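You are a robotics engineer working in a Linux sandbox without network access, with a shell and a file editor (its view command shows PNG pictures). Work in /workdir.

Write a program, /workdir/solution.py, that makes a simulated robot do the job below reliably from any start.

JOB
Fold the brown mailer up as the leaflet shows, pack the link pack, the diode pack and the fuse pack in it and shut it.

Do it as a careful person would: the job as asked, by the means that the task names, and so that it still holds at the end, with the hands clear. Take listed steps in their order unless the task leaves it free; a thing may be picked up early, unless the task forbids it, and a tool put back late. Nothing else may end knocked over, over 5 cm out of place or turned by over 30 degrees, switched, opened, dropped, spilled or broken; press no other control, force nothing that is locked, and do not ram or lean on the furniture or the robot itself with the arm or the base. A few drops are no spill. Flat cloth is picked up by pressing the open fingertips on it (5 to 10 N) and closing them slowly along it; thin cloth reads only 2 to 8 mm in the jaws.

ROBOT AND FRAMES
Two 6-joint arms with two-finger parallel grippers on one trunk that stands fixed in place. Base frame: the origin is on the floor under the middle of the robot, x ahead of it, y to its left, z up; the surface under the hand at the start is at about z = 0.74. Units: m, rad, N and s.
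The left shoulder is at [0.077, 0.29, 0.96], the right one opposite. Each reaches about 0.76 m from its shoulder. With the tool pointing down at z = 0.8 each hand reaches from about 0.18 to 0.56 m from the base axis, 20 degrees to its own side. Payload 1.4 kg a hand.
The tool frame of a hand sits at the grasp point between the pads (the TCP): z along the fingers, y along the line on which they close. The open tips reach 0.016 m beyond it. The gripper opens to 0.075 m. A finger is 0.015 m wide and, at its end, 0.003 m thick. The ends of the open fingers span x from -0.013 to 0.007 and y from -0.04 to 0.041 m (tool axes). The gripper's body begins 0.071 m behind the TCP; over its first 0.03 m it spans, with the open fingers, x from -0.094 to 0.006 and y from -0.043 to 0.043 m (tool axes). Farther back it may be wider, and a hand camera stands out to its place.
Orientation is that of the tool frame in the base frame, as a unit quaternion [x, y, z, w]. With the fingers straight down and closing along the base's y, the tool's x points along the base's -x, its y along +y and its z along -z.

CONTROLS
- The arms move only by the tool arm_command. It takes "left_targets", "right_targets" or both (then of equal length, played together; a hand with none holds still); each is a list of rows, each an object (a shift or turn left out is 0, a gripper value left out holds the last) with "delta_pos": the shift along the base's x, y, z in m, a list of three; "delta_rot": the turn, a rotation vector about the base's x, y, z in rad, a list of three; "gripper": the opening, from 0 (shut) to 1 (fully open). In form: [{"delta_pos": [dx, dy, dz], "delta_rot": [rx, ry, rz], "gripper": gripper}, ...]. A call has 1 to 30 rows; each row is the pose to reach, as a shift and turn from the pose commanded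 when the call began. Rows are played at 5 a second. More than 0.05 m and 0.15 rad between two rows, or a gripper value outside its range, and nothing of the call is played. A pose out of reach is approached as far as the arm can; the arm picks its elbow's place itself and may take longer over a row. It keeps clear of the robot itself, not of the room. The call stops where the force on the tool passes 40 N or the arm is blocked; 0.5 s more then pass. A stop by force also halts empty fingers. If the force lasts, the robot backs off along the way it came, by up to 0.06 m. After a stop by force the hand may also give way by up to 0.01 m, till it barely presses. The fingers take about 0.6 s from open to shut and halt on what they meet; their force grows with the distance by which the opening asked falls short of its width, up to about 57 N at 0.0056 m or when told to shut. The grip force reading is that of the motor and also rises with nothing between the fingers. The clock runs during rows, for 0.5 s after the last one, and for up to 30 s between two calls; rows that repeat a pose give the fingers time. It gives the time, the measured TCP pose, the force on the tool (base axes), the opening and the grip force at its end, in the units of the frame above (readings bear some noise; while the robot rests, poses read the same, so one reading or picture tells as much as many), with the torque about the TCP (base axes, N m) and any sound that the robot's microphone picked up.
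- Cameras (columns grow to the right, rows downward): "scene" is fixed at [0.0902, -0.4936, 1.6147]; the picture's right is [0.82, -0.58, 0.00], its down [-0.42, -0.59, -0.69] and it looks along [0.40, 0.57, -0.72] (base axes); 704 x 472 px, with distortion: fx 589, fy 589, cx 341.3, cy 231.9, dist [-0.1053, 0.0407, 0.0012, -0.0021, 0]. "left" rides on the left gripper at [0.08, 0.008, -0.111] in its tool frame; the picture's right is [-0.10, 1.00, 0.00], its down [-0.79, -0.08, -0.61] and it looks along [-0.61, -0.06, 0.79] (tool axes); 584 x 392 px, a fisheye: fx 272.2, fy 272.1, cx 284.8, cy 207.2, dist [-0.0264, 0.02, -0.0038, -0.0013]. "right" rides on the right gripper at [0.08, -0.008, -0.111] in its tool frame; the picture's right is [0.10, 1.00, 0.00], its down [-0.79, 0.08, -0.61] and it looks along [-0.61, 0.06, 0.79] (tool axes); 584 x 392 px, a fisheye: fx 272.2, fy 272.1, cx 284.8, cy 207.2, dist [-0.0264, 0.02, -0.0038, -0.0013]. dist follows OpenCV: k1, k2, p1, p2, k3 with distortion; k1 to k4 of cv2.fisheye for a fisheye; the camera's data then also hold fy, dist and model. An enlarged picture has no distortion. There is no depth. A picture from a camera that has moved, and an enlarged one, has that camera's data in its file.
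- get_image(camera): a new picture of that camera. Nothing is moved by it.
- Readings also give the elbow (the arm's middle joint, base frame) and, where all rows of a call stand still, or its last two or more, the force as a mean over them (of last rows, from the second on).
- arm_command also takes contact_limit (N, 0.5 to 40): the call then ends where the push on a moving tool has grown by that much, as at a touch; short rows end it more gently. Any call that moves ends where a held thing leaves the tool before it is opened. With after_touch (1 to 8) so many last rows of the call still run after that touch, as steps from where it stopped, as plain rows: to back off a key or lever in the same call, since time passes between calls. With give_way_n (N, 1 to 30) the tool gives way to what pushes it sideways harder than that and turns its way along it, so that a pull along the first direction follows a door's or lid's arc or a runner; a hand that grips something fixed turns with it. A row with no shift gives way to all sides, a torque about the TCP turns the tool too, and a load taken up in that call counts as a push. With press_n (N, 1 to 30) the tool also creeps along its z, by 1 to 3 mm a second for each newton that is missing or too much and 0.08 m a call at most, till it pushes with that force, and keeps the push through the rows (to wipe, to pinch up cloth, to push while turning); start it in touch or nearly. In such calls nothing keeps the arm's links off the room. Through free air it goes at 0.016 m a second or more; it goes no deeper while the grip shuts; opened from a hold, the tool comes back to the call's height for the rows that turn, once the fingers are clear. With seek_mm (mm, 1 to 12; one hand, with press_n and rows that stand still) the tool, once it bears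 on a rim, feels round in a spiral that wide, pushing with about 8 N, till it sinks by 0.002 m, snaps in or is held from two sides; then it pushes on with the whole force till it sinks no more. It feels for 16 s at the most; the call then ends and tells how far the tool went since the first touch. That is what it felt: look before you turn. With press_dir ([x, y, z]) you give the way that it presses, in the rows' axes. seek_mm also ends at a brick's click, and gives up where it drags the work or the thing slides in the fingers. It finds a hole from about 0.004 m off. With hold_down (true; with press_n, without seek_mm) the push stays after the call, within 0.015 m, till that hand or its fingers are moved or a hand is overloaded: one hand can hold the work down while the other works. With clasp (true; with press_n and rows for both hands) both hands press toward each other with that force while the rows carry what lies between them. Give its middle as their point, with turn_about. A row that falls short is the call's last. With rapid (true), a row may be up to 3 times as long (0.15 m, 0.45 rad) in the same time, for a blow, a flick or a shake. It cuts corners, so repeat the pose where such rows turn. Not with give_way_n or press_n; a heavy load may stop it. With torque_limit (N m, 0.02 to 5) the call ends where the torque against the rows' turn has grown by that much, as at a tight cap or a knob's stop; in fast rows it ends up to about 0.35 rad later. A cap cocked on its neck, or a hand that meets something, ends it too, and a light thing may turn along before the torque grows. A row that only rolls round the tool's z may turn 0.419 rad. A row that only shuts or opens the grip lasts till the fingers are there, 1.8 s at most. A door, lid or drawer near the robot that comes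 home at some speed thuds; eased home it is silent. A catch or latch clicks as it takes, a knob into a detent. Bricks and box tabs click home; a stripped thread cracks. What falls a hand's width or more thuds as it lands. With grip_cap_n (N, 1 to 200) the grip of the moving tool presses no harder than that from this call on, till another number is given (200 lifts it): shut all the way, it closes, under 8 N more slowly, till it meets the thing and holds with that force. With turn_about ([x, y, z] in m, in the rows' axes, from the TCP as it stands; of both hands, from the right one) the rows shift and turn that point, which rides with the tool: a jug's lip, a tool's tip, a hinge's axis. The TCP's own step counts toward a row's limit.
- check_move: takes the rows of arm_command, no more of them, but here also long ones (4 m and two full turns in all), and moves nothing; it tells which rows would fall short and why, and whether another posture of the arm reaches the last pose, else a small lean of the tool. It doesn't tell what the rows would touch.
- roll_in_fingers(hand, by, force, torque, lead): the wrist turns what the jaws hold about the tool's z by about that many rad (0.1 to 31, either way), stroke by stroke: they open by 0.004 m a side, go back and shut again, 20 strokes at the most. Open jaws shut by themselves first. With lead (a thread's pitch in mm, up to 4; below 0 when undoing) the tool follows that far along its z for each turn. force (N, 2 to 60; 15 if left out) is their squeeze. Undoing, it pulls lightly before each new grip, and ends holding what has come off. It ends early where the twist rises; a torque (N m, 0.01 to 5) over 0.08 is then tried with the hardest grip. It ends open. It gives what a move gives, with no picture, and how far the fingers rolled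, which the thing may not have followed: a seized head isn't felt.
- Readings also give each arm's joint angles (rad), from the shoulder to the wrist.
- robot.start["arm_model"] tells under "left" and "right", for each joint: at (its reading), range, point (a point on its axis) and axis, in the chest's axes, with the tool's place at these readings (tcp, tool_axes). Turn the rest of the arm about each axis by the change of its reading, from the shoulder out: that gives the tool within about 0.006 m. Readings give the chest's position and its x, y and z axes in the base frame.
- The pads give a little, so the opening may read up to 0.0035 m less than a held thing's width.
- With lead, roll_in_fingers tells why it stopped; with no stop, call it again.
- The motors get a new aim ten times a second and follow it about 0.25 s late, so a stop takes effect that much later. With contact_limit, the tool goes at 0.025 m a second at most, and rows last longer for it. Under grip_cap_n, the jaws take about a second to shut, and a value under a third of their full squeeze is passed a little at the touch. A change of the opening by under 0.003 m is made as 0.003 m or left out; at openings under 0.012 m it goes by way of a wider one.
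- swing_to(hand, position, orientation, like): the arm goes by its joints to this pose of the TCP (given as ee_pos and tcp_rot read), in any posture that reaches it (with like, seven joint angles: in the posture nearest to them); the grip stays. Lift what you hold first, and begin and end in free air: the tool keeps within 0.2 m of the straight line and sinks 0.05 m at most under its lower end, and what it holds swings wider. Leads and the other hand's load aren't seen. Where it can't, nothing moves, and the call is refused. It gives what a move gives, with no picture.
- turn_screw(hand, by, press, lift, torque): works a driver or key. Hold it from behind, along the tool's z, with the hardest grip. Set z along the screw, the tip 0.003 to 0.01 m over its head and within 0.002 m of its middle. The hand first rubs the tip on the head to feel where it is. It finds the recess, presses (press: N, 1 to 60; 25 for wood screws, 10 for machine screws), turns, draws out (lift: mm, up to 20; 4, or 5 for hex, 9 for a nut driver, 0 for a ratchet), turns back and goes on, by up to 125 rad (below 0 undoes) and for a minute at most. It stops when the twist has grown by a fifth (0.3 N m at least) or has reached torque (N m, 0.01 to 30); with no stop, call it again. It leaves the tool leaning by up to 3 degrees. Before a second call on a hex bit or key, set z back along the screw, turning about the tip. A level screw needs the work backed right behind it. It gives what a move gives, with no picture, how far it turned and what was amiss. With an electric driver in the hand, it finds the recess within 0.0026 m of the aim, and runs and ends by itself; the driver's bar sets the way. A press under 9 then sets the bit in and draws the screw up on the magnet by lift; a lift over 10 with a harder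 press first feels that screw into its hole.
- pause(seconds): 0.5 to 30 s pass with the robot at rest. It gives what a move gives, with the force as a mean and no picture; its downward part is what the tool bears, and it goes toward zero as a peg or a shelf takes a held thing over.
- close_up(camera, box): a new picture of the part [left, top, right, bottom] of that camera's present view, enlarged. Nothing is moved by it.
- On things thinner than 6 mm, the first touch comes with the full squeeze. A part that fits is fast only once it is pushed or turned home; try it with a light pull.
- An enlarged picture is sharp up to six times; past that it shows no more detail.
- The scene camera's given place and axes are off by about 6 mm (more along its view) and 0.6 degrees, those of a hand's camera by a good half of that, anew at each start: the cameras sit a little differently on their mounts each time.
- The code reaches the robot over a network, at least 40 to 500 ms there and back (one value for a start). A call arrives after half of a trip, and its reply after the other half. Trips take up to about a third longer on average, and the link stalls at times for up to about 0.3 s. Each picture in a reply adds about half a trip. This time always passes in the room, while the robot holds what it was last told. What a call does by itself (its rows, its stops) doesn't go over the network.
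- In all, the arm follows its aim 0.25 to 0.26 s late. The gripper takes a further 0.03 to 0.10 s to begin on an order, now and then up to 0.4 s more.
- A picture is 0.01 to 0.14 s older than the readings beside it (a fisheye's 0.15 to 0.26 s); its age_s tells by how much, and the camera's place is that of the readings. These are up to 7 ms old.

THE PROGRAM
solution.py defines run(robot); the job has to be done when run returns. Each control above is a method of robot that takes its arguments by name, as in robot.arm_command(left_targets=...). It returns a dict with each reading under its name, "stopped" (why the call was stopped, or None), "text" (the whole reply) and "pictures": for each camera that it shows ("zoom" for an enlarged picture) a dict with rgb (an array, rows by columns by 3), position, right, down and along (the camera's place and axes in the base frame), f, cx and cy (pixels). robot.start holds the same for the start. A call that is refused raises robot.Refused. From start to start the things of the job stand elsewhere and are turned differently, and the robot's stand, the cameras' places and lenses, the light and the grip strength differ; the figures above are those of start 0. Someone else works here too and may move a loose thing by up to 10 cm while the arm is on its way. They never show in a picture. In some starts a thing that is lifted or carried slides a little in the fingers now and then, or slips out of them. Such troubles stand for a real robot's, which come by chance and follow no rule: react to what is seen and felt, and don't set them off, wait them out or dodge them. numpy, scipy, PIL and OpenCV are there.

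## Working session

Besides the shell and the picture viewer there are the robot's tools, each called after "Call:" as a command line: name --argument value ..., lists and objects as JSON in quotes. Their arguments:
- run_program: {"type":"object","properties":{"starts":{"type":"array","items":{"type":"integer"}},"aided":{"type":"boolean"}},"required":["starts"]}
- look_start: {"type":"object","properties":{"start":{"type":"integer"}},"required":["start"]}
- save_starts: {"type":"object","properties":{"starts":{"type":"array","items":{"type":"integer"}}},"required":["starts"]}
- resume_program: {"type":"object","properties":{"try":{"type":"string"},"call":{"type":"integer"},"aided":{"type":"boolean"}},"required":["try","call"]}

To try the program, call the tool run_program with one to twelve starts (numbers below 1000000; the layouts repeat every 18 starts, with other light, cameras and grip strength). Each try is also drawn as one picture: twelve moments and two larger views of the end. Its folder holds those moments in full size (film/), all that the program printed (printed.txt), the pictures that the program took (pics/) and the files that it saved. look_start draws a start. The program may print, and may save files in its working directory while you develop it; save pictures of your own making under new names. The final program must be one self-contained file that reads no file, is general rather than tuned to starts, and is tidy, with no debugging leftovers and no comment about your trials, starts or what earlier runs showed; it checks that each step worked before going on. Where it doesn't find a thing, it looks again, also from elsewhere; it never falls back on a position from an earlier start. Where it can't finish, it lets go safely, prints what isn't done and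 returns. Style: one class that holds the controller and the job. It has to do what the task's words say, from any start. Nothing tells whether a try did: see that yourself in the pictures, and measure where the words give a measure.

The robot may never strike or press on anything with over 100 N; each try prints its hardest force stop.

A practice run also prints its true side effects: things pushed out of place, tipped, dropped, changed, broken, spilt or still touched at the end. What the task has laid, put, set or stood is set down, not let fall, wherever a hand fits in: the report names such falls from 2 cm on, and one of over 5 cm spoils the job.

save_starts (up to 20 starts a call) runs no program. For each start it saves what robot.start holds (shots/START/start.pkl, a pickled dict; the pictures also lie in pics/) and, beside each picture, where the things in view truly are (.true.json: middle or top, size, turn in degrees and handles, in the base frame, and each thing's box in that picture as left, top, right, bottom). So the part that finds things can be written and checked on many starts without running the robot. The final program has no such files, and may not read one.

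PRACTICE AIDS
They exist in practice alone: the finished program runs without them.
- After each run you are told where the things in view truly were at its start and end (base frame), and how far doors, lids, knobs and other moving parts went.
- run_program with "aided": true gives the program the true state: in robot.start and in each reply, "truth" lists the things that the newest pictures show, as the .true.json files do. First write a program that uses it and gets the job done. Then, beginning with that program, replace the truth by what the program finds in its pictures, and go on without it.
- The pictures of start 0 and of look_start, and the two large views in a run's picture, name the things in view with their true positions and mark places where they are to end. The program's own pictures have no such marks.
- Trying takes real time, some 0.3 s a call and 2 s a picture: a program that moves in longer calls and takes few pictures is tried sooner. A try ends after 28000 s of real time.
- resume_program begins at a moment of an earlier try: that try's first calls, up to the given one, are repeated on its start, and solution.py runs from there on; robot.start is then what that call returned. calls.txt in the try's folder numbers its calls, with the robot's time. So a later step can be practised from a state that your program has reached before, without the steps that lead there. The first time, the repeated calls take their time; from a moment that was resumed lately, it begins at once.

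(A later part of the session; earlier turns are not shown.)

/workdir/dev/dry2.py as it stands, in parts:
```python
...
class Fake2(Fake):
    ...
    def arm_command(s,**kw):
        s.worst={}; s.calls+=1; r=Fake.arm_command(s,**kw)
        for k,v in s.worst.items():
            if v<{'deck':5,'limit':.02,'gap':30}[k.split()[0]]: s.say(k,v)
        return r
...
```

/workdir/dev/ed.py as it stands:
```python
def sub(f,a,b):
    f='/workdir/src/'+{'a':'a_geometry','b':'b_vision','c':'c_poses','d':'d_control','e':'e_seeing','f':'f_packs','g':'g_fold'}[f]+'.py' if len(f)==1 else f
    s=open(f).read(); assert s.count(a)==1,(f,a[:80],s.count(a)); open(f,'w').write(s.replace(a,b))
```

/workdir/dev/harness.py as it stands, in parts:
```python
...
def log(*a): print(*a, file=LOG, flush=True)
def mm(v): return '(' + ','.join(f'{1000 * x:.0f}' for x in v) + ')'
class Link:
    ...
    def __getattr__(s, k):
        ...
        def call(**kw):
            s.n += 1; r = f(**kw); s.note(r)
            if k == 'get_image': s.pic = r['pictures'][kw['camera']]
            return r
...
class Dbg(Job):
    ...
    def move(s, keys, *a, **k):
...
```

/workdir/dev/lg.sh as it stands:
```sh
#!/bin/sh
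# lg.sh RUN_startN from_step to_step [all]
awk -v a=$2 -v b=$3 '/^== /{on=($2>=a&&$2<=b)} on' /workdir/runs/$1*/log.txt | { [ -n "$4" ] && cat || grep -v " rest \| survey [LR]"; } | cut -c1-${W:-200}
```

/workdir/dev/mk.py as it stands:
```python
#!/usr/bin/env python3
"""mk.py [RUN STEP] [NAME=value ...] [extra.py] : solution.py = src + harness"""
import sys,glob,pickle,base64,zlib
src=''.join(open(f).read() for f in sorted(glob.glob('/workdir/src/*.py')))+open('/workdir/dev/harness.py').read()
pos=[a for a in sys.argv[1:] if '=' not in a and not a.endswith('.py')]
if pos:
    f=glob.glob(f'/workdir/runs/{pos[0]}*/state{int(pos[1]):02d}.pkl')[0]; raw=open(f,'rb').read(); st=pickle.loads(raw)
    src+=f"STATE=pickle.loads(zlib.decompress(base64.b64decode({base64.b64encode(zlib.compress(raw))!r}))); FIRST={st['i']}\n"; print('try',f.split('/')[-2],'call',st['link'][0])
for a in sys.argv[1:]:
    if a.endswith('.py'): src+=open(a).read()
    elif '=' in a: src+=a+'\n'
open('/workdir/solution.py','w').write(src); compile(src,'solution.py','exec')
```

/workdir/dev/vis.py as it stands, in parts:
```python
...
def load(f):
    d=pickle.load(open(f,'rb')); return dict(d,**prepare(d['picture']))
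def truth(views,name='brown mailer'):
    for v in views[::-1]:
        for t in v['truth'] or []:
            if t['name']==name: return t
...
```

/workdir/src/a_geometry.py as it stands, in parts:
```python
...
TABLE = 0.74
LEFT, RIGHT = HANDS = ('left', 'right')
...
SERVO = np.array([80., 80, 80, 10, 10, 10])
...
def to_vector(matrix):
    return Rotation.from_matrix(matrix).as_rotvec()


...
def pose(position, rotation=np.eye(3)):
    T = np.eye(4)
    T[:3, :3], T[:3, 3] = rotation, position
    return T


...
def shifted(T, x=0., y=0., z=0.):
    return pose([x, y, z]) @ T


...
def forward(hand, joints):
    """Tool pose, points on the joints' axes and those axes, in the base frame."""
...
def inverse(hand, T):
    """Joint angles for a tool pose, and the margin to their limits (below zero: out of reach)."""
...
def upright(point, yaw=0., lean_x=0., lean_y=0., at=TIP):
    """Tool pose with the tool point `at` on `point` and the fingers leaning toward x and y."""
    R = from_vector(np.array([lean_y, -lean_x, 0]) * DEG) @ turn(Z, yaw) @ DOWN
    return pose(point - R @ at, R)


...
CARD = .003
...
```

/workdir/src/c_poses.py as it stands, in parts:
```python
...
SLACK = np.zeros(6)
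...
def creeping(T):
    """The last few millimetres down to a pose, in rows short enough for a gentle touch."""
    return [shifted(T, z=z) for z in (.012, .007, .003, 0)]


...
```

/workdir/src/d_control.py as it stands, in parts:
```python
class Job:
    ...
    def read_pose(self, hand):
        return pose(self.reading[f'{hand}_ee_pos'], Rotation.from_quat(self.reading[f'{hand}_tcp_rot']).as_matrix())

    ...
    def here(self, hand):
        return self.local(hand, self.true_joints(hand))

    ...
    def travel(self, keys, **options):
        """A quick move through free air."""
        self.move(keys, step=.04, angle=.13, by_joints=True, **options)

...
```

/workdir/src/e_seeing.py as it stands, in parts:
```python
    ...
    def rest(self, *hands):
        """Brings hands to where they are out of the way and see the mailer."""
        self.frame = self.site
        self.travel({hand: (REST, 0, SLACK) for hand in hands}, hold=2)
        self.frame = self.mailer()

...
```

```bash
cd /workdir; W=130 dev/lg.sh 065_start10 1 2 | grep "site\|LOC\|drag" | tail -22; W=140 dev/lg.sh 065_start0 5 5 | head -24; for s in 3 5 12 14; do echo S$s; grep "site\|^== [5-9]\|^== 1[01]\|LOC" runs/065_start$s/log.txt | sed -n '/site/p;/== 6/,$p' | cut -c1-44 | awk '{printf "%s | ", $0} END{print ""}' | sed 's/  */ /g; s/LOC v[0-9]* //g; s/ [0-9.]*s [01][.0-9]*[^|]*|/|/g'; done
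```

```text
  44 t70 drag L(378,198,1)e(0,5,-2)g0.0f[-7,-2,9] R(363,82,2)e(-10,2,-1)g0.0f[8,-2,6] box(-12,5)-7 rt=1
  45 t71 drag L(378,198,1)e(4,9,-2)g0.0f[3,-2,4] R(363,83,1)e(-15,6,-2)g0.0f[0,2,11] box(-12,5)-7 rt=1
  46 t73 drag L(383,196,63)e(5,-1,2)g0.0f[0,-1,-3] R(366,81,62)e(3,-2,1)g0.0f[0,0,-3] box(-12,5)-7 rt=1
  LOC v23 [0.389 0.056 3.725] 0.1s 1.00 off(-0,1)0.3 
  LOC v25 [0.389 0.057 3.852] 0.1s 0.99 off(-1,0)0.2 
  53 t82 drag L(375,194,1)e(-5,3,-2)g0.0f[1,0,11] R(392,77,1)e(-5,-1,-2)g0.0f[-1,2,12] box(-1,0)0 rt=1
  54 t84 drag L(361,191,2)e(-12,1,-1)g0.0f[8,2,6] R(360,84,2)e(-13,4,-1)g0.0f[7,-2,7] box(-18,-2)-2 rt=1
  55 t85 drag L(360,192,1)e(-20,1,-2)g0.0f[-1,0,10] R(359,84,1)e(-21,8,-2)g0.0f[0,4,11] box(-19,-2)-2 rt=1
  56 t87 drag L(365,188,62)e(4,-3,2)g0.0f[1,1,-3] R(362,83,61)e(3,-1,0)g0.0f[1,0,-3] box(-19,-2)-2 rt=1
  LOC v27 [0.37  0.053 1.912] 0.1s 0.94 off(-0,1)0.1 
  LOC v29 [0.371 0.054 2.009] 0.1s 0.95 off(-1,0)0.0 
  63 t96 drag L(361,190,1)e(-5,2,-2)g0.0f[0,0,12] R(370,81,1)e(-5,-1,-2)g0.0f[-2,1,12] box(-1,0)0 rt=1
  64 t98 drag L(379,195,1)e(-0,4,-2)g0.0f[-9,1,12] R(378,75,2)e(0,-3,-1)g0.0f[-7,8,10] box(8,4)-2 rt=1
  65 t98 drag L(384,195,2)e(9,7,-1)g0.0f[3,0,6] R(379,73,2)e(6,-7,-1)g0.0f[4,0,5] box(11,5)-2 rt=1
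  66 t100 drag L(390,196,64)e(6,1,2)g0.0f[0,0,-3] R(382,70,63)e(2,-3,1)g0.0f[0,-1,-3] box(15,7)-3 rt=1
  LOC v31 [ 0.386  0.06  -1.237] 0.1s 1.00 off(-0,2)0.3 
  LOC v33 [ 0.387  0.06  -1.139] 0.1s 0.98 off(-1,1)0.2 
  73 t109 drag L(385,196,1)e(-4,2,-2)g0.0f[1,1,10] R(381,77,1)e(-3,2,-2)g0.0f[1,2,12] box(-1,1)0 rt=1
  74 t111 drag L(359,190,1)e(-14,1,-2)g0.0f[6,-1,4] R(361,86,2)e(-12,4,-1)g0.0f[8,-3,7] box(-18,-5)1 
  75 t112 drag L(359,191,1)e(-23,1,-2)g0.0f[-2,0,10] R(361,87,1)e(-21,8,-2)g0.0f[-1,0,12] box(-19,-5)1 
  76 t114 drag L(363,189,63)e(4,-2,2)g0.0f[0,0,-4] R(364,86,61)e(3,-1,0)g0.0f[0,0,-4] box(-19,-5)1 
  LOC v35 [ 0.368  0.054 -0.073] 0.1s 0.93 off(-0,1)0.1 
== 5 lift the front call 59 t 108
  60 t112 pinch_up R(-90,61,43)e(1,1,-3)g74.9f[-2,5,1] box(1,0)0 li=21 ri=21
  61 t114 pinch_up R(-93,62,11)e(-3,2,-2)g74.9f[0,0,3] box(1,0)0 li=21 ri=21
  62 t116 pinch_up R(-94,62,5)e(-3,2,-1)g74.6f[-1,0,19] box(1,0)0 li=21 ri=21
  63 t117 pinch_up R(-95,62,1)e(-1,1,-0)g74.9f[2,-3,9] box(1,0)0 li=21 ri=21
  64 t119 pinch_up R(-93,64,-1)e(-4,2,-2)g67.8f[-8,2,21] box(0,0)0 li=21 ro=1 ri=21
  65 t122 pinch_up R(-90,63,3)e(-1,2,-3)g64.6f[-7,1,22] box(0,0)0 front=4 li=21 ro=1 ri=21
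  66 t126 pinch_up R(-58,63,2)e(21,2,-24)g1.6f[-1,1,14] box(-2,0)-1 li=21 ri=21
  67 t130 pinch_up R(-98,47,116)e(-7,-14,52)g74.9f[0,1,-2] box(1,1)0 li=21 ri=21
  LOC v23 [ 0.371  0.066 -0.823] 0.2s 1.00 off(1,1)0.7 front=0/3
  70 t137 pinch_up R(-96,44,94)e(-6,-16,49)g74.9f[-4,6,-1] box(1,1)1 li=21 ri=21
  71 t138 pinch_up R(-102,51,63)e(-12,-9,49)g74.9f[1,0,2] box(1,1)1 li=21 ri=21
  72 t140 pinch_up R(-121,76,27)e(-31,16,22)g74.9f[1,0,3] box(1,1)1 li=21 ri=21
  73 t142 pinch_up R(-139,100,30)e(-31,23,28)g47.7f[4,-4,-1] box(1,1)1 li=21 ri=21
  74 t144 pinch_up R(-154,119,15)e(-51,42,14)g27.2f[-3,3,1] box(1,1)1 li=21 ri=21
  75 t147 pinch_up R(-136,111,20)e(-32,33,15)g1.0f[-4,4,1] box(1,1)1 li=21 ri=21
  76 t151 pinch_up R(-76,87,4)e(9,9,-0)g0.6f[-8,5,8] box(1,1)1 li=21 ri=21
  77 t154 pinch_up R(-126,63,116)e(-7,-14,52)g74.6f[1,-1,-4] box(1,1)1 li=21 ri=21
  LOC v24 [ 0.372  0.067 -0.932] 0.2s 0.99 off(0,0)0.8 front=0/3
  80 t161 pinch_up R(-97,44,94)e(-7,-16,48)g74.9f[-4,6,-2] box(0,0)1 li=21 ri=21
  81 t163 pinch_up R(-102,50,64)e(-12,-10,50)g74.9f[0,-1,2] box(0,0)1 li=21 ri=21
  82 t165 pinch_up R(-122,75,27)e(-32,15,22)g74.9f[0,0,2] box(0,0)1 li=21 ri=21
  83 t167 pinch_up R(-140,101,30)e(-32,24,28)g48.0f[5,-2,-2] box(0,0)1 li=21 ri=21
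  84 t169 pinch_up R(-152,116,17)e(-48,39,16)g27.5f[-2,1,2] box(0,0)1 li=21 ri=21
S3
 site [0.376 0.055 0. ] | == 6 raise the front call 69 t 122 | [ 0.377 0.044 -0.192]| == 7 raise the back call 82 t 159 | [ 0.377 0.044 -0.192]| [0.372 0.048 0.363]| == 8 take lid left call 100 t 199 | [0.373 0.046 0.62 ]| == 9 shift call 108 t 216 | [0.363 0.057 1.133]| [0.382 0.056 1.872]| == 10 right ears call 126 t 254 | [0.373 0.063 0.928]| [0.373 0.063 1.102]| [0.37 0.064 1.095]| == 11 right side call 152 t 318 | [0.363 0.067 2.181]| [0.348 0.068 1.103]| [0.33 0.069 0.653]| 
S5
 site [0.34 0.09 0. ] | == 6 raise the front call 97 t 191 | [0.342 0.084 1.252]| == 7 raise the back call 110 t 232 | [0.342 0.084 1.252]| [0.332 0.083 1.768]| == 8 take lid left call 128 t 274 | [0.333 0.084 1.919]| == 9 shift call 136 t 293 | [0.387 0.091 1.954]| == 10 right ears call 145 t 316 | [0.383 0.093 2.135]| [0.38 0.092 1.571]| == 11 right side call 163 t 364 | [0.374 0.093 1.051]| [ 0.363 0.094 -0.768]| [ 0.355 0.095 -0.837]| [ 0.352 0.095 -2.003]| 
S12
 site [0.38 0.06 0. ] | == 6 raise the front call 77 t 134 | [ 0.375 0.06 -1.566]| == 7 raise the back call 90 t 171 | [ 0.375 0.06 -1.566]| [ 0.37 0.066 -0.52 ]| == 8 take lid left call 108 t 210 | [0.367 0.064 0.83 ]| == 9 shift call 116 t 226 | [0.39 0.061 1.693]| == 10 right ears call 125 t 245 | [0.387 0.062 1.214]| [0.384 0.061 1.279]| == 11 right side call 143 t 289 | [0.375 0.06 1.201]| [0.364 0.062 0.814]| [0.351 0.06 0.494]| [0.338 0.057 0.237]| 
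S14
 site [0.38 0.055 0. ] | == 6 raise the front call 81 t 162 | [0.382 0.056 4.206]| == 7 raise the back call 94 t 200 | [0.382 0.056 4.206]| [0.366 0.059 4.52 ]| == 8 take lid left call 112 t 242 | [0.366 0.058 4.395]| == 9 shift call 120 t 259 | [0.374 0.054 5.439]| [0.371 0.055 6.26 ]| [0.371 0.055 7.325]| [0.371 0.055 8.58 ]| == 10 right ears call 156 t 339 | [0.359 0.059 7.358]| [0.358 0.059 7.79 ]| [0.356 0.058 8.459]| == 11 right side call 182 t 405 | [0.346 0.059 9.115]| [ 0.347 0.06 10.293]| [ 0.38 0.047 10.455]| [ 0.371 0.047 11.528]| [ 0.367 0.046 12.345]| 
```

```bash
cd /workdir; ls runs/065_start0 | head -20 | tr '\n' ' '; sed -n 64,72p runs/065_start0/calls.txt | cut -c1-250; W=150 dev/lg.sh 065_start0 5 5 all | sed -n 8,14p;  W=140 dev/lg.sh 065_start5 5 5 | head -30
```

```text
calls.txt film film.png loc017.pkl loc019.pkl loc021.pkl loc022.pkl loc023.pkl loc024.pkl loc025.pkl loc026.pkl log.txt pics printed.txt solution.py state00.pkl state01.pkl state02.pkl state03.pkl state04.pkl 64 118.9 s arm_command
65 121.9 s arm_command
66 125.7 s arm_command
67 129.7 s arm_command
68 133.2 s arm_command
69 133.4 s get_image
70 136.9 s arm_command
71 138.2 s arm_command
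72 140.2 s arm_command
  66 t126 pinch_up R(-58,63,2)e(21,2,-24)g1.6f[-1,1,14] box(-2,0)-1 li=21 ri=21
  67 t130 pinch_up R(-98,47,116)e(-7,-14,52)g74.9f[0,1,-2] box(1,1)0 li=21 ri=21
  68 t133 rest R(-57,196,196)e(-7,-14,56)g26.9f[3,-3,1] box(1,1)0 li=21 ri=21
  LOC v23 [ 0.371  0.066 -0.823] 0.2s 1.00 off(1,1)0.7 front=0/3
  70 t137 pinch_up R(-96,44,94)e(-6,-16,49)g74.9f[-4,6,-1] box(1,1)1 li=21 ri=21
  71 t138 pinch_up R(-102,51,63)e(-12,-9,49)g74.9f[1,0,2] box(1,1)1 li=21 ri=21
  72 t140 pinch_up R(-121,76,27)e(-31,16,22)g74.9f[1,0,3] box(1,1)1 li=21 ri=21
== 5 lift the front call 77 t 144
  78 t148 pinch_up R(-91,62,43)e(-1,2,-3)g74.8f[-4,4,0] box(1,-1)-1 li=22 ri=21
  79 t149 pinch_up R(-94,62,12)e(-3,2,-2)g74.8f[0,-1,3] box(1,-1)-1 li=22 ri=21
  80 t152 pinch_up R(-92,61,6)e(-2,1,0)g74.5f[-1,0,19] box(1,-1)-1 li=22 ri=21
  81 t153 pinch_up R(-92,62,3)e(0,1,2)g74.8f[3,-2,10] box(1,-1)-1 li=22 ri=21
  82 t155 pinch_up R(-91,63,2)e(0,0,0)g67.0f[-1,1,4] box(-0,-2)-1 li=22 ri=21 STOP stopped in row 5 (right hand): the force on the tool pass
  83 t158 withdraw L(-64,221,235)e(0,-0,-4)g25.2f[-3,-2,-4] box(-0,-2)-1 li=22 ri=21
  84 t162 withdraw R(-91,78,102)e(1,2,1)g75.1f[0,-1,-3] box(1,-1)-1 li=22 ri=21
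  LOC v29 [0.341 0.085 0.613] 0.1s 0.98 off(-0,0)-0.4 
  88 t170 pinch_up R(-93,63,40)e(-2,3,-6)g74.8f[-2,5,1] box(-0,0)-0 li=22 ri=21
  89 t171 pinch_up R(-94,65,10)e(-3,5,-3)g74.8f[1,-1,2] box(-0,0)-0 li=22 ri=21
  90 t173 pinch_up R(-93,64,5)e(-2,4,-1)g74.5f[-1,1,21] box(-0,0)-0 li=22 ri=21
  91 t175 pinch_up R(-92,66,3)e(1,2,2)g74.5f[3,-3,11] box(-0,-1)-0 li=22 ri=21
  92 t177 pinch_up R(-90,67,1)e(-1,3,-0)g64.9f[-6,2,25] box(-2,-0)-0 li=22 ri=21
  93 t180 pinch_up R(-89,66,4)e(-1,3,-2)g64.6f[-7,2,26] box(-2,-0)-0 front=6 li=22 ri=21
  94 t184 pinch_up R(-79,66,23)e(-1,2,-3)g60.5f[-7,2,22] box(-2,-0)-0 front=45 li=22 ri=21
  95 t187 pinch_up R(-91,66,61)e(-2,2,-3)g74.5f[-1,0,-3] box(-1,-0)-0 front=18 li=22 ri=21
  LOC v31 [0.341 0.083 0.349] 0.3s 0.98 off(-2,1)-0.1 
```

View /workdir/runs/065_start0/film.png

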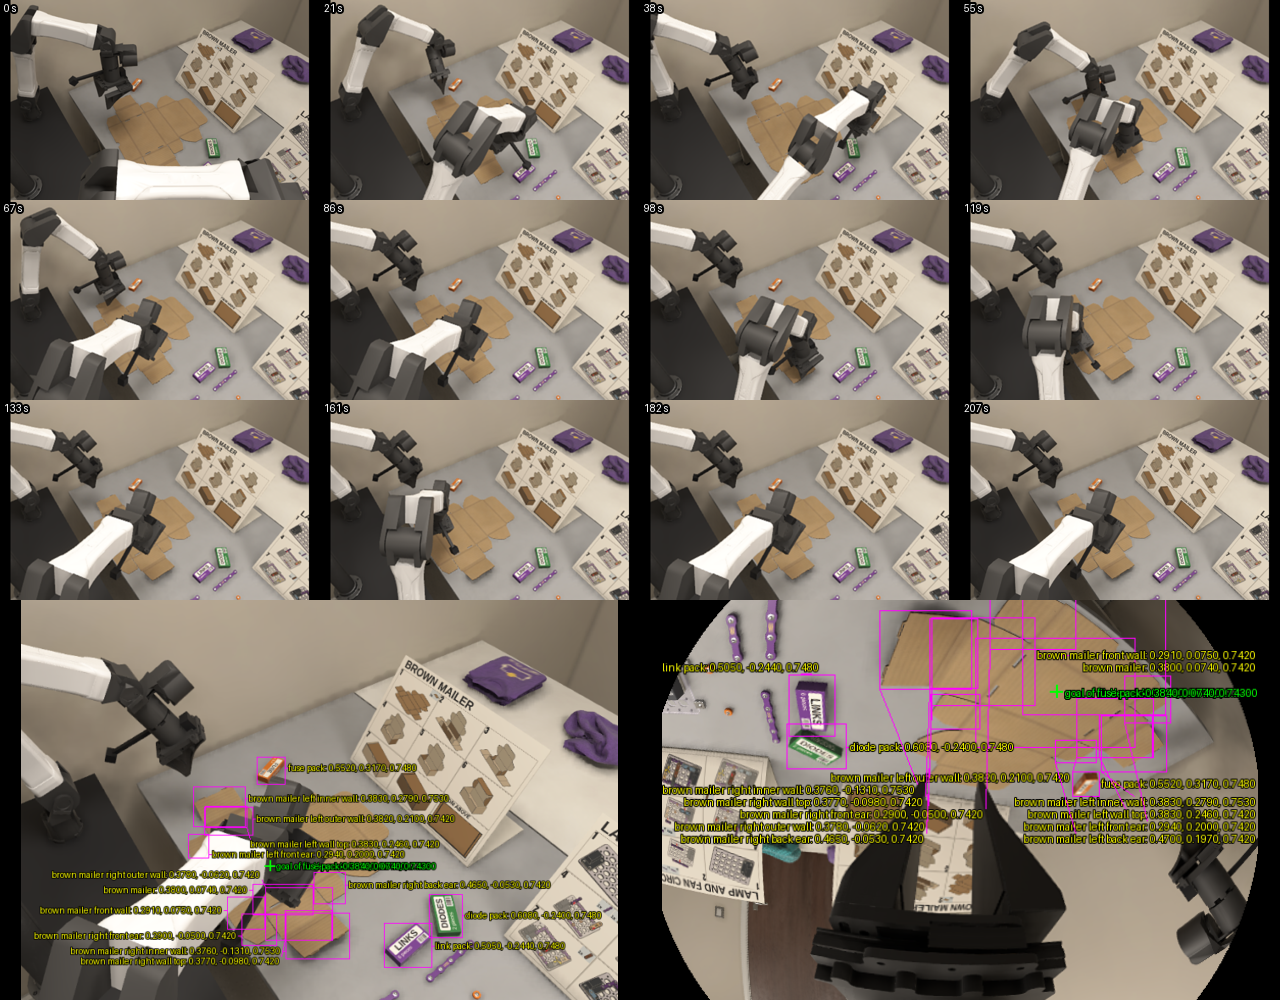

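```bash
cd /workdir; python3 - <<'E'
import sys; sys.path.insert(0,'dev')
from ed import sub
sub('dev/harness.py',"""            if k == 'get_image': s.pic""","""            if k == 'arm_command':
                odd = [l for l in r['text'].split('\\n') if not re.match(r'(t|(left|right)_[a-z_ ]+|chest [a-z]+|heard|truth[a-z ]*):', l) and l.strip()]
                if odd or r['stopped']: log('  TEXT', s.n, r['stopped'] and r['stopped'][:90], [l[:200] for l in odd[:3]])
            if k == 'get_image': s.pic""")
E
python3 dev/mk.py 065_start0 5 LAST=5
```

```text
try 065_start0 call 59
```

Call:
resume_program --try "065_start0" --call 59 --aided true

```text
start 0: the program ran to its end; ended at 156 s after 20 calls; force stops 0; side effects: none; picture: runs/066_start0/film.png
truly, at the start (base frame, m): brown mailer middle [0.42, 0.045, 0.741], turned -96.0 degrees; link pack middle [0.505, -0.244, 0.748], turned 4.0 degrees; brown mailer inside top [0.424, 0.045, 0.743], turned -96.0 degrees; diode pack middle [0.607, -0.185, 0.748], turned 57.0 degrees; fuse pack middle [0.552, 0.317, 0.748], turned -154.0 degrees; brown mailer left front ear middle [0.346, 0.178, 0.741], turned to -0.0 degrees (shut 90.0, open 0.0); brown mailer front wall middle [0.332, 0.054, 0.741], turned to 0.0 degrees (shut 90.0, open 0.0); brown mailer left outer wall middle [0.434, 0.181, 0.741], turned to -0.0 degrees (shut 90.0, open 0.0); brown mailer left wall top middle [0.438, 0.216, 0.741], turned to 0.0 degrees (shut 90.0, open 0.0); brown mailer left inner wall middle [0.441, 0.251, 0.741], turned to 0.0 degrees (shut 90.0, open 0.0); brown mailer right front ear middle [0.321, -0.07, 0.741], turned to -0.0 degrees (shut 90.0, open 0.0); two-stud strip middle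 [0.36, -0.405, 0.745], turned -5.0 degrees; brown mailer left back ear middle [0.52, 0.161, 0.741], turned to 0.0 degrees (shut 90.0, open 0.0); brown mailer back wall middle [0.509, 0.036, 0.741], turned to -0.0 degrees (shut 90.0, open 0.0); brown mailer right outer wall middle [0.407, -0.09, 0.741], turned to -0.0 degrees (shut 90.0, open 0.0); three-stud strip middle [0.4, -0.35, 0.745], turned 1.0 degrees
truly, at the end (base frame, m): brown mailer middle [0.372, 0.067, 0.742], turned -91.0 degrees; link pack middle [0.505, -0.244, 0.748], turned 4.0 degrees; brown mailer inside top [0.376, 0.067, 0.743], turned -91.0 degrees; diode pack middle [0.608, -0.24, 0.748], turned 56.0 degrees; fuse pack middle [0.552, 0.317, 0.748], turned -154.0 degrees; brown mailer right inner wall middle [0.369, -0.138, 0.754], turned to 21.2 degrees (shut 90.0, open 0.0); brown mailer left inner wall middle [0.374, 0.272, 0.753], turned to 21.1 degrees (shut 90.0, open 0.0); brown mailer right wall top middle [0.37, -0.105, 0.742], turned to -0.2 degrees (shut 90.0, open 0.0); brown mailer left front ear middle [0.288, 0.193, 0.754], turned to 0.0 degrees (shut 90.0, open 0.0); brown mailer left wall top middle [0.374, 0.239, 0.742], turned to -0.4 degrees (shut 90.0, open 0.0); brown mailer right front ear middle [0.285, -0.057, 0.754], turned to 0.1 degrees (shut 90.0, open 0.0); brown mailer left outer wall middle [0.373, 0.203, 0.742], turned to 0.2 degrees (shut 90.0, open 0.0); brown mailer right outer wall middle [0.37, -0.069, 0.742], turned to 0.3 degrees (shut 90.0, open 0.0); brown mailer right back ear middle [0.458, -0.059, 0.742], turned to 0.0 degrees (shut 90.0, open 0.0); four-stud strip middle [0.38, -0.3, 0.745], turned -3.0 degrees; brown mailer left back ear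 middle [0.461, 0.191, 0.742], turned to 0.1 degrees (shut 90.0, open 0.0)
truly, parts that move: brown mailer left front ear turns from 90 (shut) to 0 (open) degrees: -0 at the start, -0 to 0.1 on the way, 0 at the end; brown mailer front wall turns from 90 (shut) to 0 (open) degrees: 0 at the start, 0 to 53.9 on the way, 23.6 at the end; brown mailer left outer wall turns from 90 (shut) to 0 (open) degrees: -0 at the start, -0.1 to 0.2 on the way, 0.2 at the end; brown mailer left wall top turns from 90 (shut) to 0 (open) degrees: 0 at the start, -0.4 to 0.8 on the way, -0.4 at the end; brown mailer left inner wall turns from 90 (shut) to 0 (open) degrees: 0 at the start, 0 to 50.1 on the way, 21.1 at the end; brown mailer right front ear turns from 90 (shut) to 0 (open) degrees: -0 at the start, -0 to 0.1 on the way, 0.1 at the end; brown mailer left back ear turns from 90 (shut) to 0 (open) degrees: 0 at the start, 0 to 0.1 on the way, 0.1 at the end; brown mailer back wall turns from 90 (shut) to 0 (open) degrees: -0 at the start, -0.2 to -0 on the way, -0.1 at the end
END lift the front 79 156  box(1,2)-0 li=21 ri=21
```

```bash
cd /workdir; W=260 dev/lg.sh 066_start0 5 5 all | grep -v "truth" | cut -c1-260 | head -30
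```

```text
== 5 lift the front call 59 t 109
  TEXT 60 None ["right joints allow a turn about the tool's z of: [2.793, -1.396]"]
  60 t112 pinch_up R(-91,60,43)e(-0,0,-3)g74.9f[-4,4,0] box(1,0)0 li=21 ri=21
  TEXT 61 None ["right joints allow a turn about the tool's z of: [2.793, -1.396]"]
  61 t113 pinch_up R(-92,62,12)e(-2,2,-2)g74.9f[1,0,2] box(1,0)0 li=21 ri=21
  TEXT 62 None ["right joints allow a turn about the tool's z of: [2.793, -0.524]"]
  62 t115 pinch_up R(-93,62,5)e(-3,2,-1)g74.6f[-2,1,19] box(1,0)0 li=21 ri=21
  TEXT 63 None ["right joints allow a turn about the tool's z of: [0.873, -0.349]"]
  63 t117 pinch_up R(-95,62,1)e(-1,-0,0)g74.9f[2,-3,9] box(1,0)0 li=21 ri=21
  TEXT 64 None ["right joints allow a turn about the tool's z of: [1.047, -0.349]"]
  64 t119 pinch_up R(-93,64,-1)e(-4,2,-3)g67.8f[-8,2,21] box(1,0)0 li=21 ri=21
  TEXT 65 None ["right joints allow a turn about the tool's z of: [2.793, -0.698]"]
  65 t122 pinch_up R(-91,64,3)e(-2,1,-3)g64.3f[-5,2,21] box(0,0)0 front=6 li=21 ri=21
  TEXT 66 None ["right joints allow a turn about the tool's z of: [3.142, -1.047]"]
  66 t125 pinch_up R(-69,64,11)e(10,2,-15)g33.3f[-6,3,18] box(0,0)0 front=9 li=21 ro=1 ri=21
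  TEXT 67 None ["right joints allow a turn about the tool's z of: [2.793, -1.222]"]
  67 t129 pinch_up R(-89,62,65)e(1,0,1)g74.9f[0,1,-3] box(-1,-1)0 front=9 li=21 ri=21
  TEXT 68 None ["right joints allow a turn about the tool's z of: [1.92, -2.443]"]
  68 t132 rest R(-50,208,145)e(-0,-2,5)g30.1f[3,-4,1] box(-1,-1)0 li=21 ri=21
  LOC v23 [ 0.369  0.064 -0.701] 0.3s 0.98 off(1,1)0.6 
  TEXT 70 None ["right joints allow a turn about the tool's z of: [2.793, -1.396]"]
  70 t136 pinch_up R(-91,63,44)e(-1,3,-2)g74.9f[-3,4,1] box(1,1)1 front=9 li=21 ri=21
  TEXT 71 None ["right joints allow a turn about the tool's z of: [2.793, -1.396]"]
  71 t137 pinch_up R(-92,63,13)e(-2,3,-1)g74.9f[0,-1,4] box(1,1)1 front=9 li=21 ri=21
  TEXT 72 None ["right joints allow a turn about the tool's z of: [2.793, -0.349]"]
  72 t139 pinch_up R(-94,62,6)e(-3,2,-0)g74.6f[-1,2,20] box(1,1)1 front=9 li=21 ri=21
  TEXT 73 None ["right joints allow a turn about the tool's z of: [0.873, -0.175]"]
  73 t140 pinch_up R(-95,63,1)e(-2,1,-0)g74.9f[2,-3,9] box(1,1)1 front=9 li=21 ri=21
  TEXT 74 None ["right joints allow a turn about the tool's z of: [0.873, -0.349]"]
  74 t142 pinch_up R(-92,65,-1)e(-3,3,-2)g65.0f[-9,1,22] box(0,1)1 front=9 li=21 ri=21
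```

```bash
cd /workdir; cat > solution.py <<'E'
def run(robot):
    s = robot.start
    open('t.txt','w').write(repr({k:v for k,v in s.items() if k not in ('pictures','truth','arm_model')}))
    r = robot.arm_command(right_targets=[{}]*3)
    open('t2.txt','w').write(r['text'][:900])
E
```

```text
(no output)
```

Call:
resume_program --try "065_start0" --call 66 --aided true

```text
start 0: the program ran to its end; ended at 128 s after 1 calls; force stops 0; side effects: mailer is still touched; picture: runs/067_start0/film.png
truly, at the start (base frame, m): brown mailer middle [0.42, 0.045, 0.741], turned -96.0 degrees; link pack middle [0.505, -0.244, 0.748], turned 4.0 degrees; brown mailer inside top [0.424, 0.045, 0.743], turned -96.0 degrees; diode pack middle [0.607, -0.185, 0.748], turned 57.0 degrees; fuse pack middle [0.552, 0.317, 0.748], turned -154.0 degrees; brown mailer left front ear middle [0.346, 0.178, 0.741], turned to -0.0 degrees (shut 90.0, open 0.0); brown mailer front wall middle [0.332, 0.054, 0.741], turned to 0.0 degrees (shut 90.0, open 0.0); brown mailer left outer wall middle [0.434, 0.181, 0.741], turned to -0.0 degrees (shut 90.0, open 0.0); brown mailer left wall top middle [0.438, 0.216, 0.741], turned to 0.0 degrees (shut 90.0, open 0.0); brown mailer left inner wall middle [0.441, 0.251, 0.741], turned to 0.0 degrees (shut 90.0, open 0.0); brown mailer right front ear middle [0.321, -0.07, 0.741], turned to -0.0 degrees (shut 90.0, open 0.0); two-stud strip middle [0.36, -0.405, 0.745], turned -5.0 degrees; brown mailer left back ear middle [0.52, 0.161, 0.741], turned to 0.0 degrees (shut 90.0, open 0.0); brown mailer back wall middle [0.509, 0.036, 0.741], turned to -0.0 degrees (shut 90.0, open 0.0); brown mailer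 right outer wall middle [0.407, -0.09, 0.741], turned to -0.0 degrees (shut 90.0, open 0.0); three-stud strip middle [0.4, -0.35, 0.745], turned 1.0 degrees
truly, at the end (base frame, m): brown mailer middle [0.372, 0.068, 0.742], turned -91.0 degrees; link pack middle [0.505, -0.244, 0.748], turned 4.0 degrees; brown mailer inside top [0.376, 0.068, 0.743], turned -91.0 degrees; diode pack middle [0.608, -0.24, 0.748], turned 56.0 degrees; fuse pack middle [0.552, 0.317, 0.748], turned -154.0 degrees; brown mailer right front ear middle [0.283, -0.056, 0.742], turned to 0.1 degrees (shut 90.0, open 0.0); brown mailer front wall middle [0.283, 0.069, 0.742], turned to 0.3 degrees (shut 90.0, open 0.0); brown mailer right outer wall middle [0.371, -0.068, 0.742], turned to 0.6 degrees (shut 90.0, open 0.0); brown mailer right wall top middle [0.37, -0.104, 0.742], turned to -0.1 degrees (shut 90.0, open 0.0); brown mailer right inner wall middle [0.37, -0.137, 0.754], turned to 21.2 degrees (shut 90.0, open 0.0); brown mailer right back ear middle [0.458, -0.058, 0.742], turned to 0.0 degrees (shut 90.0, open 0.0); brown mailer back wall middle [0.461, 0.067, 0.742], turned to -0.1 degrees (shut 90.0, open 0.0); brown mailer left inner wall middle [0.374, 0.273, 0.753], turned to 21.1 degrees (shut 90.0, open 0.0); brown mailer left wall top middle [0.374, 0.24, 0.742], turned to -0.4 degrees (shut 90.0, open 0.0); brown mailer left front ear middle [0.286, 0.194, 0.742], turned to 0.1 degrees (shut 90.0, open 0.0); brown mailer left outer wall middle [0.373, 0.204, 0.742], turned to 0.2 degrees (shut 90.0, open 0.0)
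truly, parts that move: brown mailer left front ear turns from 90 (shut) to 0 (open) degrees: -0 at the start, -0 to 0.1 on the way, 0.1 at the end; brown mailer front wall turns from 90 (shut) to 0 (open) degrees: 0 at the start, 0 to 4.1 on the way, 0.3 at the end; brown mailer left outer wall turns from 90 (shut) to 0 (open) degrees: -0 at the start, -0 to 0.3 on the way, 0.2 at the end; brown mailer left wall top turns from 90 (shut) to 0 (open) degrees: 0 at the start, -0.4 to 0 on the way, -0.4 at the end; brown mailer left inner wall turns from 90 (shut) to 0 (open) degrees: 0 at the start, 0 to 21.2 on the way, 21.1 at the end; brown mailer right front ear turns from 90 (shut) to 0 (open) degrees: -0 at the start, -0 to 0.1 on the way, 0.1 at the end; brown mailer left back ear turns from 90 (shut) to 0 (open) degrees: 0 at the start, 0 to 0.1 on the way, 0.1 at the end; brown mailer back wall turns from 90 (shut) to 0 (open) degrees: -0 at the start, -0.1 to -0 on the way, -0.1 at the end
```

```bash
cd /workdir; python3 -c "
d=eval(open('runs/067_start0/t.txt').read()); t=d.pop('text'); print({k:v for k,v in d.items() if not k.startswith(('left','chest'))}); print([l[:250] for l in t.split('\n') if not l.startswith(('left','right_','truth'))])"; grep "right_\(ee\|cont\)" runs/067_start0/t2.txt
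```

```text
{'stopped': None, 't': 125.7, 'right_ee_pos': [0.3218, 0.0066, 0.7572], 'right_tcp_rot': [-0.628, 0.689, 0.346, -0.103], 'right_contact_force': [-0.2, -0.7, 14.9], 'right_mean force': [-4.03, -2.25, 16.69], 'right_wrist_torque': [-0.13, 0.15, -0.05], 'right_grip_width': 0.0016, 'right_finger_force': 0.1, 'right_joint angles': [0.67, 1.147, 0.0, 1.096, 1.21, 0.89, -0.92], 'right_elbow': [0.2642, -0.138, 1.0689], "right joints allow a turn about the tool's z of": [3.142, -1.047]}
['t: 125.7', "right joints allow a turn about the tool's z of: [3.142, -1.047]", 'chest position: [-0.0001, 0.0001, 0.9601]', 'chest axes: [[1.0, 0.0, 0.0001], [0.0, 1.0, 0.0], [-0.0001, 0.0, 1.0]]']
right_ee_pos: [0.3205, 0.0068, 0.7606]
right_contact_force: [-0.4, 1.0, 2.5]
```

```bash
cd /workdir; cat > /tmp/p1.py <<'E'
def MAIN(j):
    j.frame = pose([0, 0, TABLE]); h = RIGHT
    T = upright([.43, -.03, CARD], 0, 15)
    j.travel({h: (shifted(T, z=.1), 0)}); j.move({h: creeping(T)}, step=.02)
    for f in (8, 12, 15, 18, 21, 24, 27):
        j.move({h: (T, 0, -f * Z)}, hold=1)
        lead = j.command[h][:3, 3] - j.read_pose(h)[:3, 3]; f0 = j.reading['right_contact_force']
        r = j.robot.arm_command(right_targets=[{}] * 3)
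        log('lead', f, mm(lead), round(1000 * np.linalg.norm(lead)), np.round(np.linalg.norm(to_vector(j.command[h][:3, :3] @ j.read_pose(h)[:3, :3].T)), 2), f0, r['right_contact_force'], r['stopped'])
E
sed -i 's/if not re.match(r.(t|/if not re.match(r"right joints|left joints", l) and not re.match(r\x27(t|/' dev/harness.py; grep -n "odd =" dev/harness.py | cut -c1-220; python3 dev/mk.py /tmp/p1.py
```

```text
23:                odd = [l for l in r['text'].split('\n') if not re.match(r"right joints|left joints", l) and not re.match(r'(t|(left|right)_[a-z_ ]+|chest [a-z]+|heard|truth[a-z ]*):', l) and l.strip()]
```

Call:
run_program --starts '[0]' --aided true

```text
start 0: the program ran to its end; ended at 4 s after 1 calls; force stops 0; side effects: none; picture: runs/068_start0/film.png
truly, at the start (base frame, m): brown mailer middle [0.42, 0.045, 0.741], turned -96.0 degrees; link pack middle [0.505, -0.244, 0.748], turned 4.0 degrees; brown mailer inside top [0.424, 0.045, 0.743], turned -96.0 degrees; diode pack middle [0.607, -0.185, 0.748], turned 57.0 degrees; fuse pack middle [0.552, 0.317, 0.748], turned -154.0 degrees; brown mailer left front ear middle [0.346, 0.178, 0.741], turned to -0.0 degrees (shut 90.0, open 0.0); brown mailer front wall middle [0.332, 0.054, 0.741], turned to 0.0 degrees (shut 90.0, open 0.0); brown mailer left outer wall middle [0.434, 0.181, 0.741], turned to -0.0 degrees (shut 90.0, open 0.0); brown mailer left wall top middle [0.438, 0.216, 0.741], turned to 0.0 degrees (shut 90.0, open 0.0); brown mailer left inner wall middle [0.441, 0.251, 0.741], turned to 0.0 degrees (shut 90.0, open 0.0); brown mailer right front ear middle [0.321, -0.07, 0.741], turned to -0.0 degrees (shut 90.0, open 0.0); two-stud strip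 middle [0.36, -0.405, 0.745], turned -5.0 degrees; brown mailer left back ear middle [0.52, 0.161, 0.741], turned to 0.0 degrees (shut 90.0, open 0.0); brown mailer back wall middle [0.509, 0.036, 0.741], turned to -0.0 degrees (shut 90.0, open 0.0); brown mailer right outer wall middle [0.407, -0.09, 0.741], turned to -0.0 degrees (shut 90.0, open 0.0); three-stud strip middle [0.4, -0.35, 0.745], turned 1.0 degrees
truly, at the end (base frame, m): brown mailer middle [0.42, 0.045, 0.741], turned -96.0 degrees; link pack middle [0.505, -0.244, 0.748], turned 4.0 degrees; brown mailer inside top [0.424, 0.045, 0.743], turned -96.0 degrees; diode pack middle [0.607, -0.185, 0.748], turned 57.0 degrees; fuse pack middle [0.552, 0.317, 0.748], turned -154.0 degrees; brown mailer back wall middle [0.509, 0.036, 0.741], turned to -0.0 degrees (shut 90.0, open 0.0); brown mailer right outer wall middle [0.407, -0.09, 0.741], turned to -0.0 degrees (shut 90.0, open 0.0); brown mailer right back ear middle [0.495, -0.088, 0.741], turned to 0.0 degrees (shut 90.0, open 0.0); brown mailer front wall middle [0.332, 0.054, 0.741], turned to 0.0 degrees (shut 90.0, open 0.0); brown mailer right wall top middle [0.403, -0.126, 0.741], turned to 0.0 degrees (shut 90.0, open 0.0); brown mailer right front ear middle [0.321, -0.07, 0.741], turned to -0.0 degrees (shut 90.0, open 0.0); brown mailer lid middle [0.596, 0.027, 0.741], turned to -0.0 degrees (shut 90.0, open 0.0); brown mailer right inner wall middle [0.399, -0.161, 0.741], turned to 0.0 degrees (shut 90.0, open 0.0); brown mailer left outer wall middle [0.434, 0.181, 0.741], turned to -0.0 degrees (shut 90.0, open 0.0); brown mailer left back ear middle [0.52, 0.161, 0.741], turned to 0.0 degrees (shut 90.0, open 0.0); brown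 mailer right lid wing middle [0.584, -0.088, 0.741], turned to 0.0 degrees (shut 90.0, open 0.0)
truly, parts that move: brown mailer left front ear turns from 90 (shut) to 0 (open) degrees: -0 at the start, -0 to -0 on the way, -0 at the end; brown mailer front wall turns from 90 (shut) to 0 (open) degrees: 0 at the start, 0 to 0 on the way, 0 at the end; brown mailer left outer wall turns from 90 (shut) to 0 (open) degrees: -0 at the start, -0 to -0 on the way, -0 at the end; brown mailer left wall top turns from 90 (shut) to 0 (open) degrees: 0 at the start, 0 to 0 on the way, 0 at the end; brown mailer left inner wall turns from 90 (shut) to 0 (open) degrees: 0 at the start, 0 to 0 on the way, 0 at the end; brown mailer right front ear turns from 90 (shut) to 0 (open) degrees: -0 at the start, -0 to -0 on the way, -0 at the end; brown mailer left back ear turns from 90 (shut) to 0 (open) degrees: 0 at the start, 0 to 0 on the way, 0 at the end; brown mailer back wall turns from 90 (shut) to 0 (open) degrees: -0 at the start, -0 to -0 on the way, -0 at the end
^^^^^^^^^^^^^^^^^^^^
  File "solution.py", line 879, in travel
    self.move(keys, step=.04, angle=.13, by_joints=True, **options)
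    ~~~~~~~~~^^^^^^^^^^^^^^^^^^^^^^^^^^^^^^^^^^^^^^^^^^^^^^^^^^^^^^
  File "solution.py", line 1590, in move
    try: Job.move(s, keys, *a, **k); stop = ''
         ~~~~~~~~^^^^^^^^^^^^^^^^^^
  File "solution.py", line 868, in move
    self.play(rows + rows[-1:] * hold, options)
    ~~~~~~~~~^^^^^^^^^^^^^^^^^^^^^^^^^^^^^^^^^^
  File "solution.py", line 901, in play
    raise RuntimeError(stop)
RuntimeError: right hand out of reach, approached as far as the arm can

END  1 4
```

```bash
cd /workdir; grep "lead\|TEXT\|STOP" runs/068_start0/log.txt | cut -c1-170
```

```text
  TEXT 1 None ['right hand out of reach, approached as far as the arm can: row 16 (row 16: the arm would meet the other arm; short by 0.012 m and 0.0 rad)']
  1 t4 MAIN R(435,-10,107)e(0,0,0)g0.0f[-6,6,-1] STOP right hand out of reach, approached as far as the arm can
```

```bash
cd /workdir; cat > /tmp/p1.py <<'E'
def MAIN(j):
    j.rest(*HANDS)
    j.frame = pose([0, 0, TABLE]); h = RIGHT
    T = upright([.43, -.0, CARD], 0, 15)
    j.travel({h: (shifted(T, z=.1), 0)}); j.move({h: creeping(T)}, step=.02)
    for f in (8, 12, 15, 18, 21, 24, 27):
        try: j.move({h: (T, 0, -f * Z)}, hold=1)
        except RuntimeError: break
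        lead = j.command[h][:3, 3] - j.read_pose(h)[:3, 3]; f0 = j.reading['right_contact_force']
        r = j.robot.arm_command(right_targets=[{}] * 3)
        log('lead', f, mm(lead), round(1000 * np.linalg.norm(lead)), np.round(np.linalg.norm(to_vector(j.command[h][:3, :3] @ j.read_pose(h)[:3, :3].T)), 2), f0, r['right_contact_force'], r['stopped'])
    j.move({h: [(j.here(h), 0, SLACK), shifted(T, z=.1)]})
    j.travel({h: upright([.5, .15, .15], 0, 0)}, hold=2)
    for d in ([.04, .08, .12, .16], [0, 0], [-.04, -.08, -.12, -.16]):
        r = j.robot.arm_command(right_targets=[dict(delta_pos=[x, 0, 0]) for x in d + d[-1:]]); log('lead reach', j.reading['right_ee_pos'], r['right_ee_pos'])
E
python3 dev/mk.py /tmp/p1.py
```

```text
(no output)
```

Call:
run_program --starts '[0]' --aided true

```text
start 0: the program ran to its end; ended at 36 s after 22 calls; force stops 0; side effects: none; picture: runs/069_start0/film.png
truly, at the start (base frame, m): brown mailer middle [0.42, 0.045, 0.741], turned -96.0 degrees; link pack middle [0.505, -0.244, 0.748], turned 4.0 degrees; brown mailer inside top [0.424, 0.045, 0.743], turned -96.0 degrees; diode pack middle [0.607, -0.185, 0.748], turned 57.0 degrees; fuse pack middle [0.552, 0.317, 0.748], turned -154.0 degrees; brown mailer left front ear middle [0.346, 0.178, 0.741], turned to -0.0 degrees (shut 90.0, open 0.0); brown mailer front wall middle [0.332, 0.054, 0.741], turned to 0.0 degrees (shut 90.0, open 0.0); brown mailer left outer wall middle [0.434, 0.181, 0.741], turned to -0.0 degrees (shut 90.0, open 0.0); brown mailer left wall top middle [0.438, 0.216, 0.741], turned to 0.0 degrees (shut 90.0, open 0.0); brown mailer left inner wall middle [0.441, 0.251, 0.741], turned to 0.0 degrees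 (shut 90.0, open 0.0); brown mailer right front ear middle [0.321, -0.07, 0.741], turned to -0.0 degrees (shut 90.0, open 0.0); two-stud strip middle [0.36, -0.405, 0.745], turned -5.0 degrees; brown mailer left back ear middle [0.52, 0.161, 0.741], turned to 0.0 degrees (shut 90.0, open 0.0); brown mailer back wall middle [0.509, 0.036, 0.741], turned to -0.0 degrees (shut 90.0, open 0.0); brown mailer right outer wall middle [0.407, -0.09, 0.741], turned to -0.0 degrees (shut 90.0, open 0.0); three-stud strip middle [0.4, -0.35, 0.745], turned 1.0 degrees
truly, at the end (base frame, m): brown mailer middle [0.42, 0.045, 0.741], turned -96.0 degrees; link pack middle [0.505, -0.244, 0.748], turned 4.0 degrees; brown mailer inside top [0.424, 0.045, 0.743], turned -96.0 degrees; diode pack middle [0.607, -0.185, 0.748], turned 57.0 degrees; fuse pack middle [0.552, 0.317, 0.748], turned -154.0 degrees; brown mailer right inner wall middle [0.399, -0.161, 0.742], turned to -0.0 degrees (shut 90.0, open 0.0); brown mailer right wall top middle [0.403, -0.126, 0.742], turned to -0.0 degrees (shut 90.0, open 0.0); brown mailer left front ear middle [0.346, 0.178, 0.742], turned to -0.0 degrees (shut 90.0, open 0.0); brown mailer right outer wall middle [0.407, -0.09, 0.742], turned to 0.0 degrees (shut 90.0, open 0.0); brown mailer right front ear middle [0.321, -0.07, 0.742], turned to 0.0 degrees (shut 90.0, open 0.0); brown mailer left inner wall middle [0.441, 0.251, 0.742], turned to -0.0 degrees (shut 90.0, open 0.0); brown mailer left wall top middle [0.438, 0.216, 0.742], turned to -0.0 degrees (shut 90.0, open 0.0); brown mailer left outer wall middle [0.434, 0.181, 0.742], turned to 0.0 degrees (shut 90.0, open 0.0); four-stud strip middle [0.38, -0.3, 0.745],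 turned -3.0 degrees; brown mailer right back ear middle [0.495, -0.088, 0.742], turned to 0.0 degrees (shut 90.0, open 0.0); three-stud strip middle [0.4, -0.35, 0.745], turned 1.0 degrees
truly, parts that move: brown mailer left front ear turns from 90 (shut) to 0 (open) degrees: -0 at the start, -0 to -0 on the way, -0 at the end; brown mailer front wall turns from 90 (shut) to 0 (open) degrees: 0 at the start, 0 to 0 on the way, 0 at the end; brown mailer left outer wall turns from 90 (shut) to 0 (open) degrees: -0 at the start, -0 to -0 on the way, 0 at the end; brown mailer left wall top turns from 90 (shut) to 0 (open) degrees: 0 at the start, 0 to 0 on the way, -0 at the end; brown mailer left inner wall turns from 90 (shut) to 0 (open) degrees: 0 at the start, 0 to 0 on the way, -0 at the end; brown mailer right front ear turns from 90 (shut) to 0 (open) degrees: -0 at the start, -0 to -0 on the way, 0 at the end; brown mailer left back ear turns from 90 (shut) to 0 (open) degrees: 0 at the start, 0 to 0 on the way, 0 at the end; brown mailer back wall turns from 90 (shut) to 0 (open) degrees: -0 at the start, -0 to -0 on the way, 0 at the end
END  22 36
```

```bash
cd /workdir; grep "lead\|TEXT\|STOP" runs/069_start0/log.txt | cut -c1-220
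```

```text
lead 8 (-21,-18,-37) 46 0.1 [2.2, 1.7, 11.2] [2.4, 1.0, 11.8] None
lead 12 (-29,-26,-48) 62 0.14 [-0.7, -1.2, 15.0] [0.1, -0.1, 15.7] None
lead 15 (-36,-32,-56) 74 0.17 [1.5, 0.1, 17.9] [0.9, -0.4, 17.7] None
lead 18 (-42,-37,-63) 85 0.2 [2.2, 2.1, 21.1] [2.5, 1.0, 20.3] None
lead 21 (-50,-43,-71) 97 0.23 [-0.4, -1.2, 21.6] [0.0, -1.0, 23.0] None
lead 24 (-56,-49,-77) 107 0.26 [1.7, 0.5, 25.5] [0.5, 1.1, 25.3] None
lead 27 (-62,-54,-82) 116 0.28 [1.2, 0.6, 28.6] [1.6, 1.0, 28.1] None
  TEXT 20 None ['right hand out of reach, approached as far as the arm can: row 1 (row 1: joint 4 at its end (1 is at the shoulder); short by 0.035 m and 0.0 rad)']
lead reach [0.5017, -0.154, 0.9122] [0.5163, -0.1503, 0.9086]
lead reach [0.5017, -0.154, 0.9122] [0.5171, -0.1499, 0.9098]
lead reach [0.5017, -0.154, 0.9122] [0.3473, -0.1561, 0.9022]
```

```bash
cd /workdir; cat > /tmp/est.py <<'E'
import glob,pickle,sys
exec(''.join(open(f).read() for f in sorted(glob.glob('/workdir/src/[ab]*.py'))))
R=[];D=[]
for f in sorted(glob.glob('runs/06[45]*/state*.pkl')):
    j=pickle.load(open(f,'rb'))['job']; r=j['reading']
    if 'left_ee_pos' not in r: continue
    for h in HANDS:
        q=np.delete(r[f'{h}_joint angles'],2); T,p,a=forward(h,q)
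        F=np.array(r.get(f'{h}_mean force',r[f'{h}_contact_force'])); M=np.array(r[f'{h}_wrist_torque'])
        tau=np.cross(a,T[:3,3]-p)@F+a@M
        qc=inverse(h,j['command'][h])[0]
        R.append(np.r_[qc-q,tau]); D.append((f,h,j['holder']==h,q,qc,tau))
R=np.array(R); print(len(R))
for i in range(6):
    k,b=np.polyfit(R[:,6+i],R[:,i],1); print(i,round(1/k,1),round(b,4),round(np.std(R[:,i]-k*R[:,6+i]-b),4),round(np.std(R[:,i]),4), np.round(np.mean(R[:,i]+R[:,6+i]/SERVO[i]),4), np.round(np.std(R[:,i]+R[:,6+i]/SERVO[i]),4))
E=[]
for f,h,hold,q,qc,tau in D:
    A,B=forward(h,qc)[0],forward(h,q-tau/SERVO)[0]; E.append((1000*np.linalg.norm(A[:3,3]-B[:3,3]),np.linalg.norm(to_vector(A[:3,:3]@B[:3,:3].T)),hold))
E=np.array(E); print(np.percentile(E[:,:2],[50,90,99,100],axis=0).round(3)); print(E[E[:,2]>0].max(0))
E
python3 /tmp/est.py
```

```text
188
0 -76.9 -0.0017 0.0045 0.0079 -0.0017 0.0045
1 -77.2 -0.0143 0.0098 0.0274 -0.0139 0.0099
2 -74.0 -0.0052 0.0056 0.0233 -0.004 0.0058
3 -35.2 -0.0068 0.0421 0.0453 -0.0551 0.0596
4 -9.3 -0.002 0.026 0.0623 -0.0001 0.0263
5 -10.4 0.0016 0.0083 0.0165 0.0015 0.0083
[[22.251  0.103]
 [35.817  0.152]
 [40.484  0.172]
 [41.849  0.178]]
[27.91084833  0.12593108  1.        ]
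```

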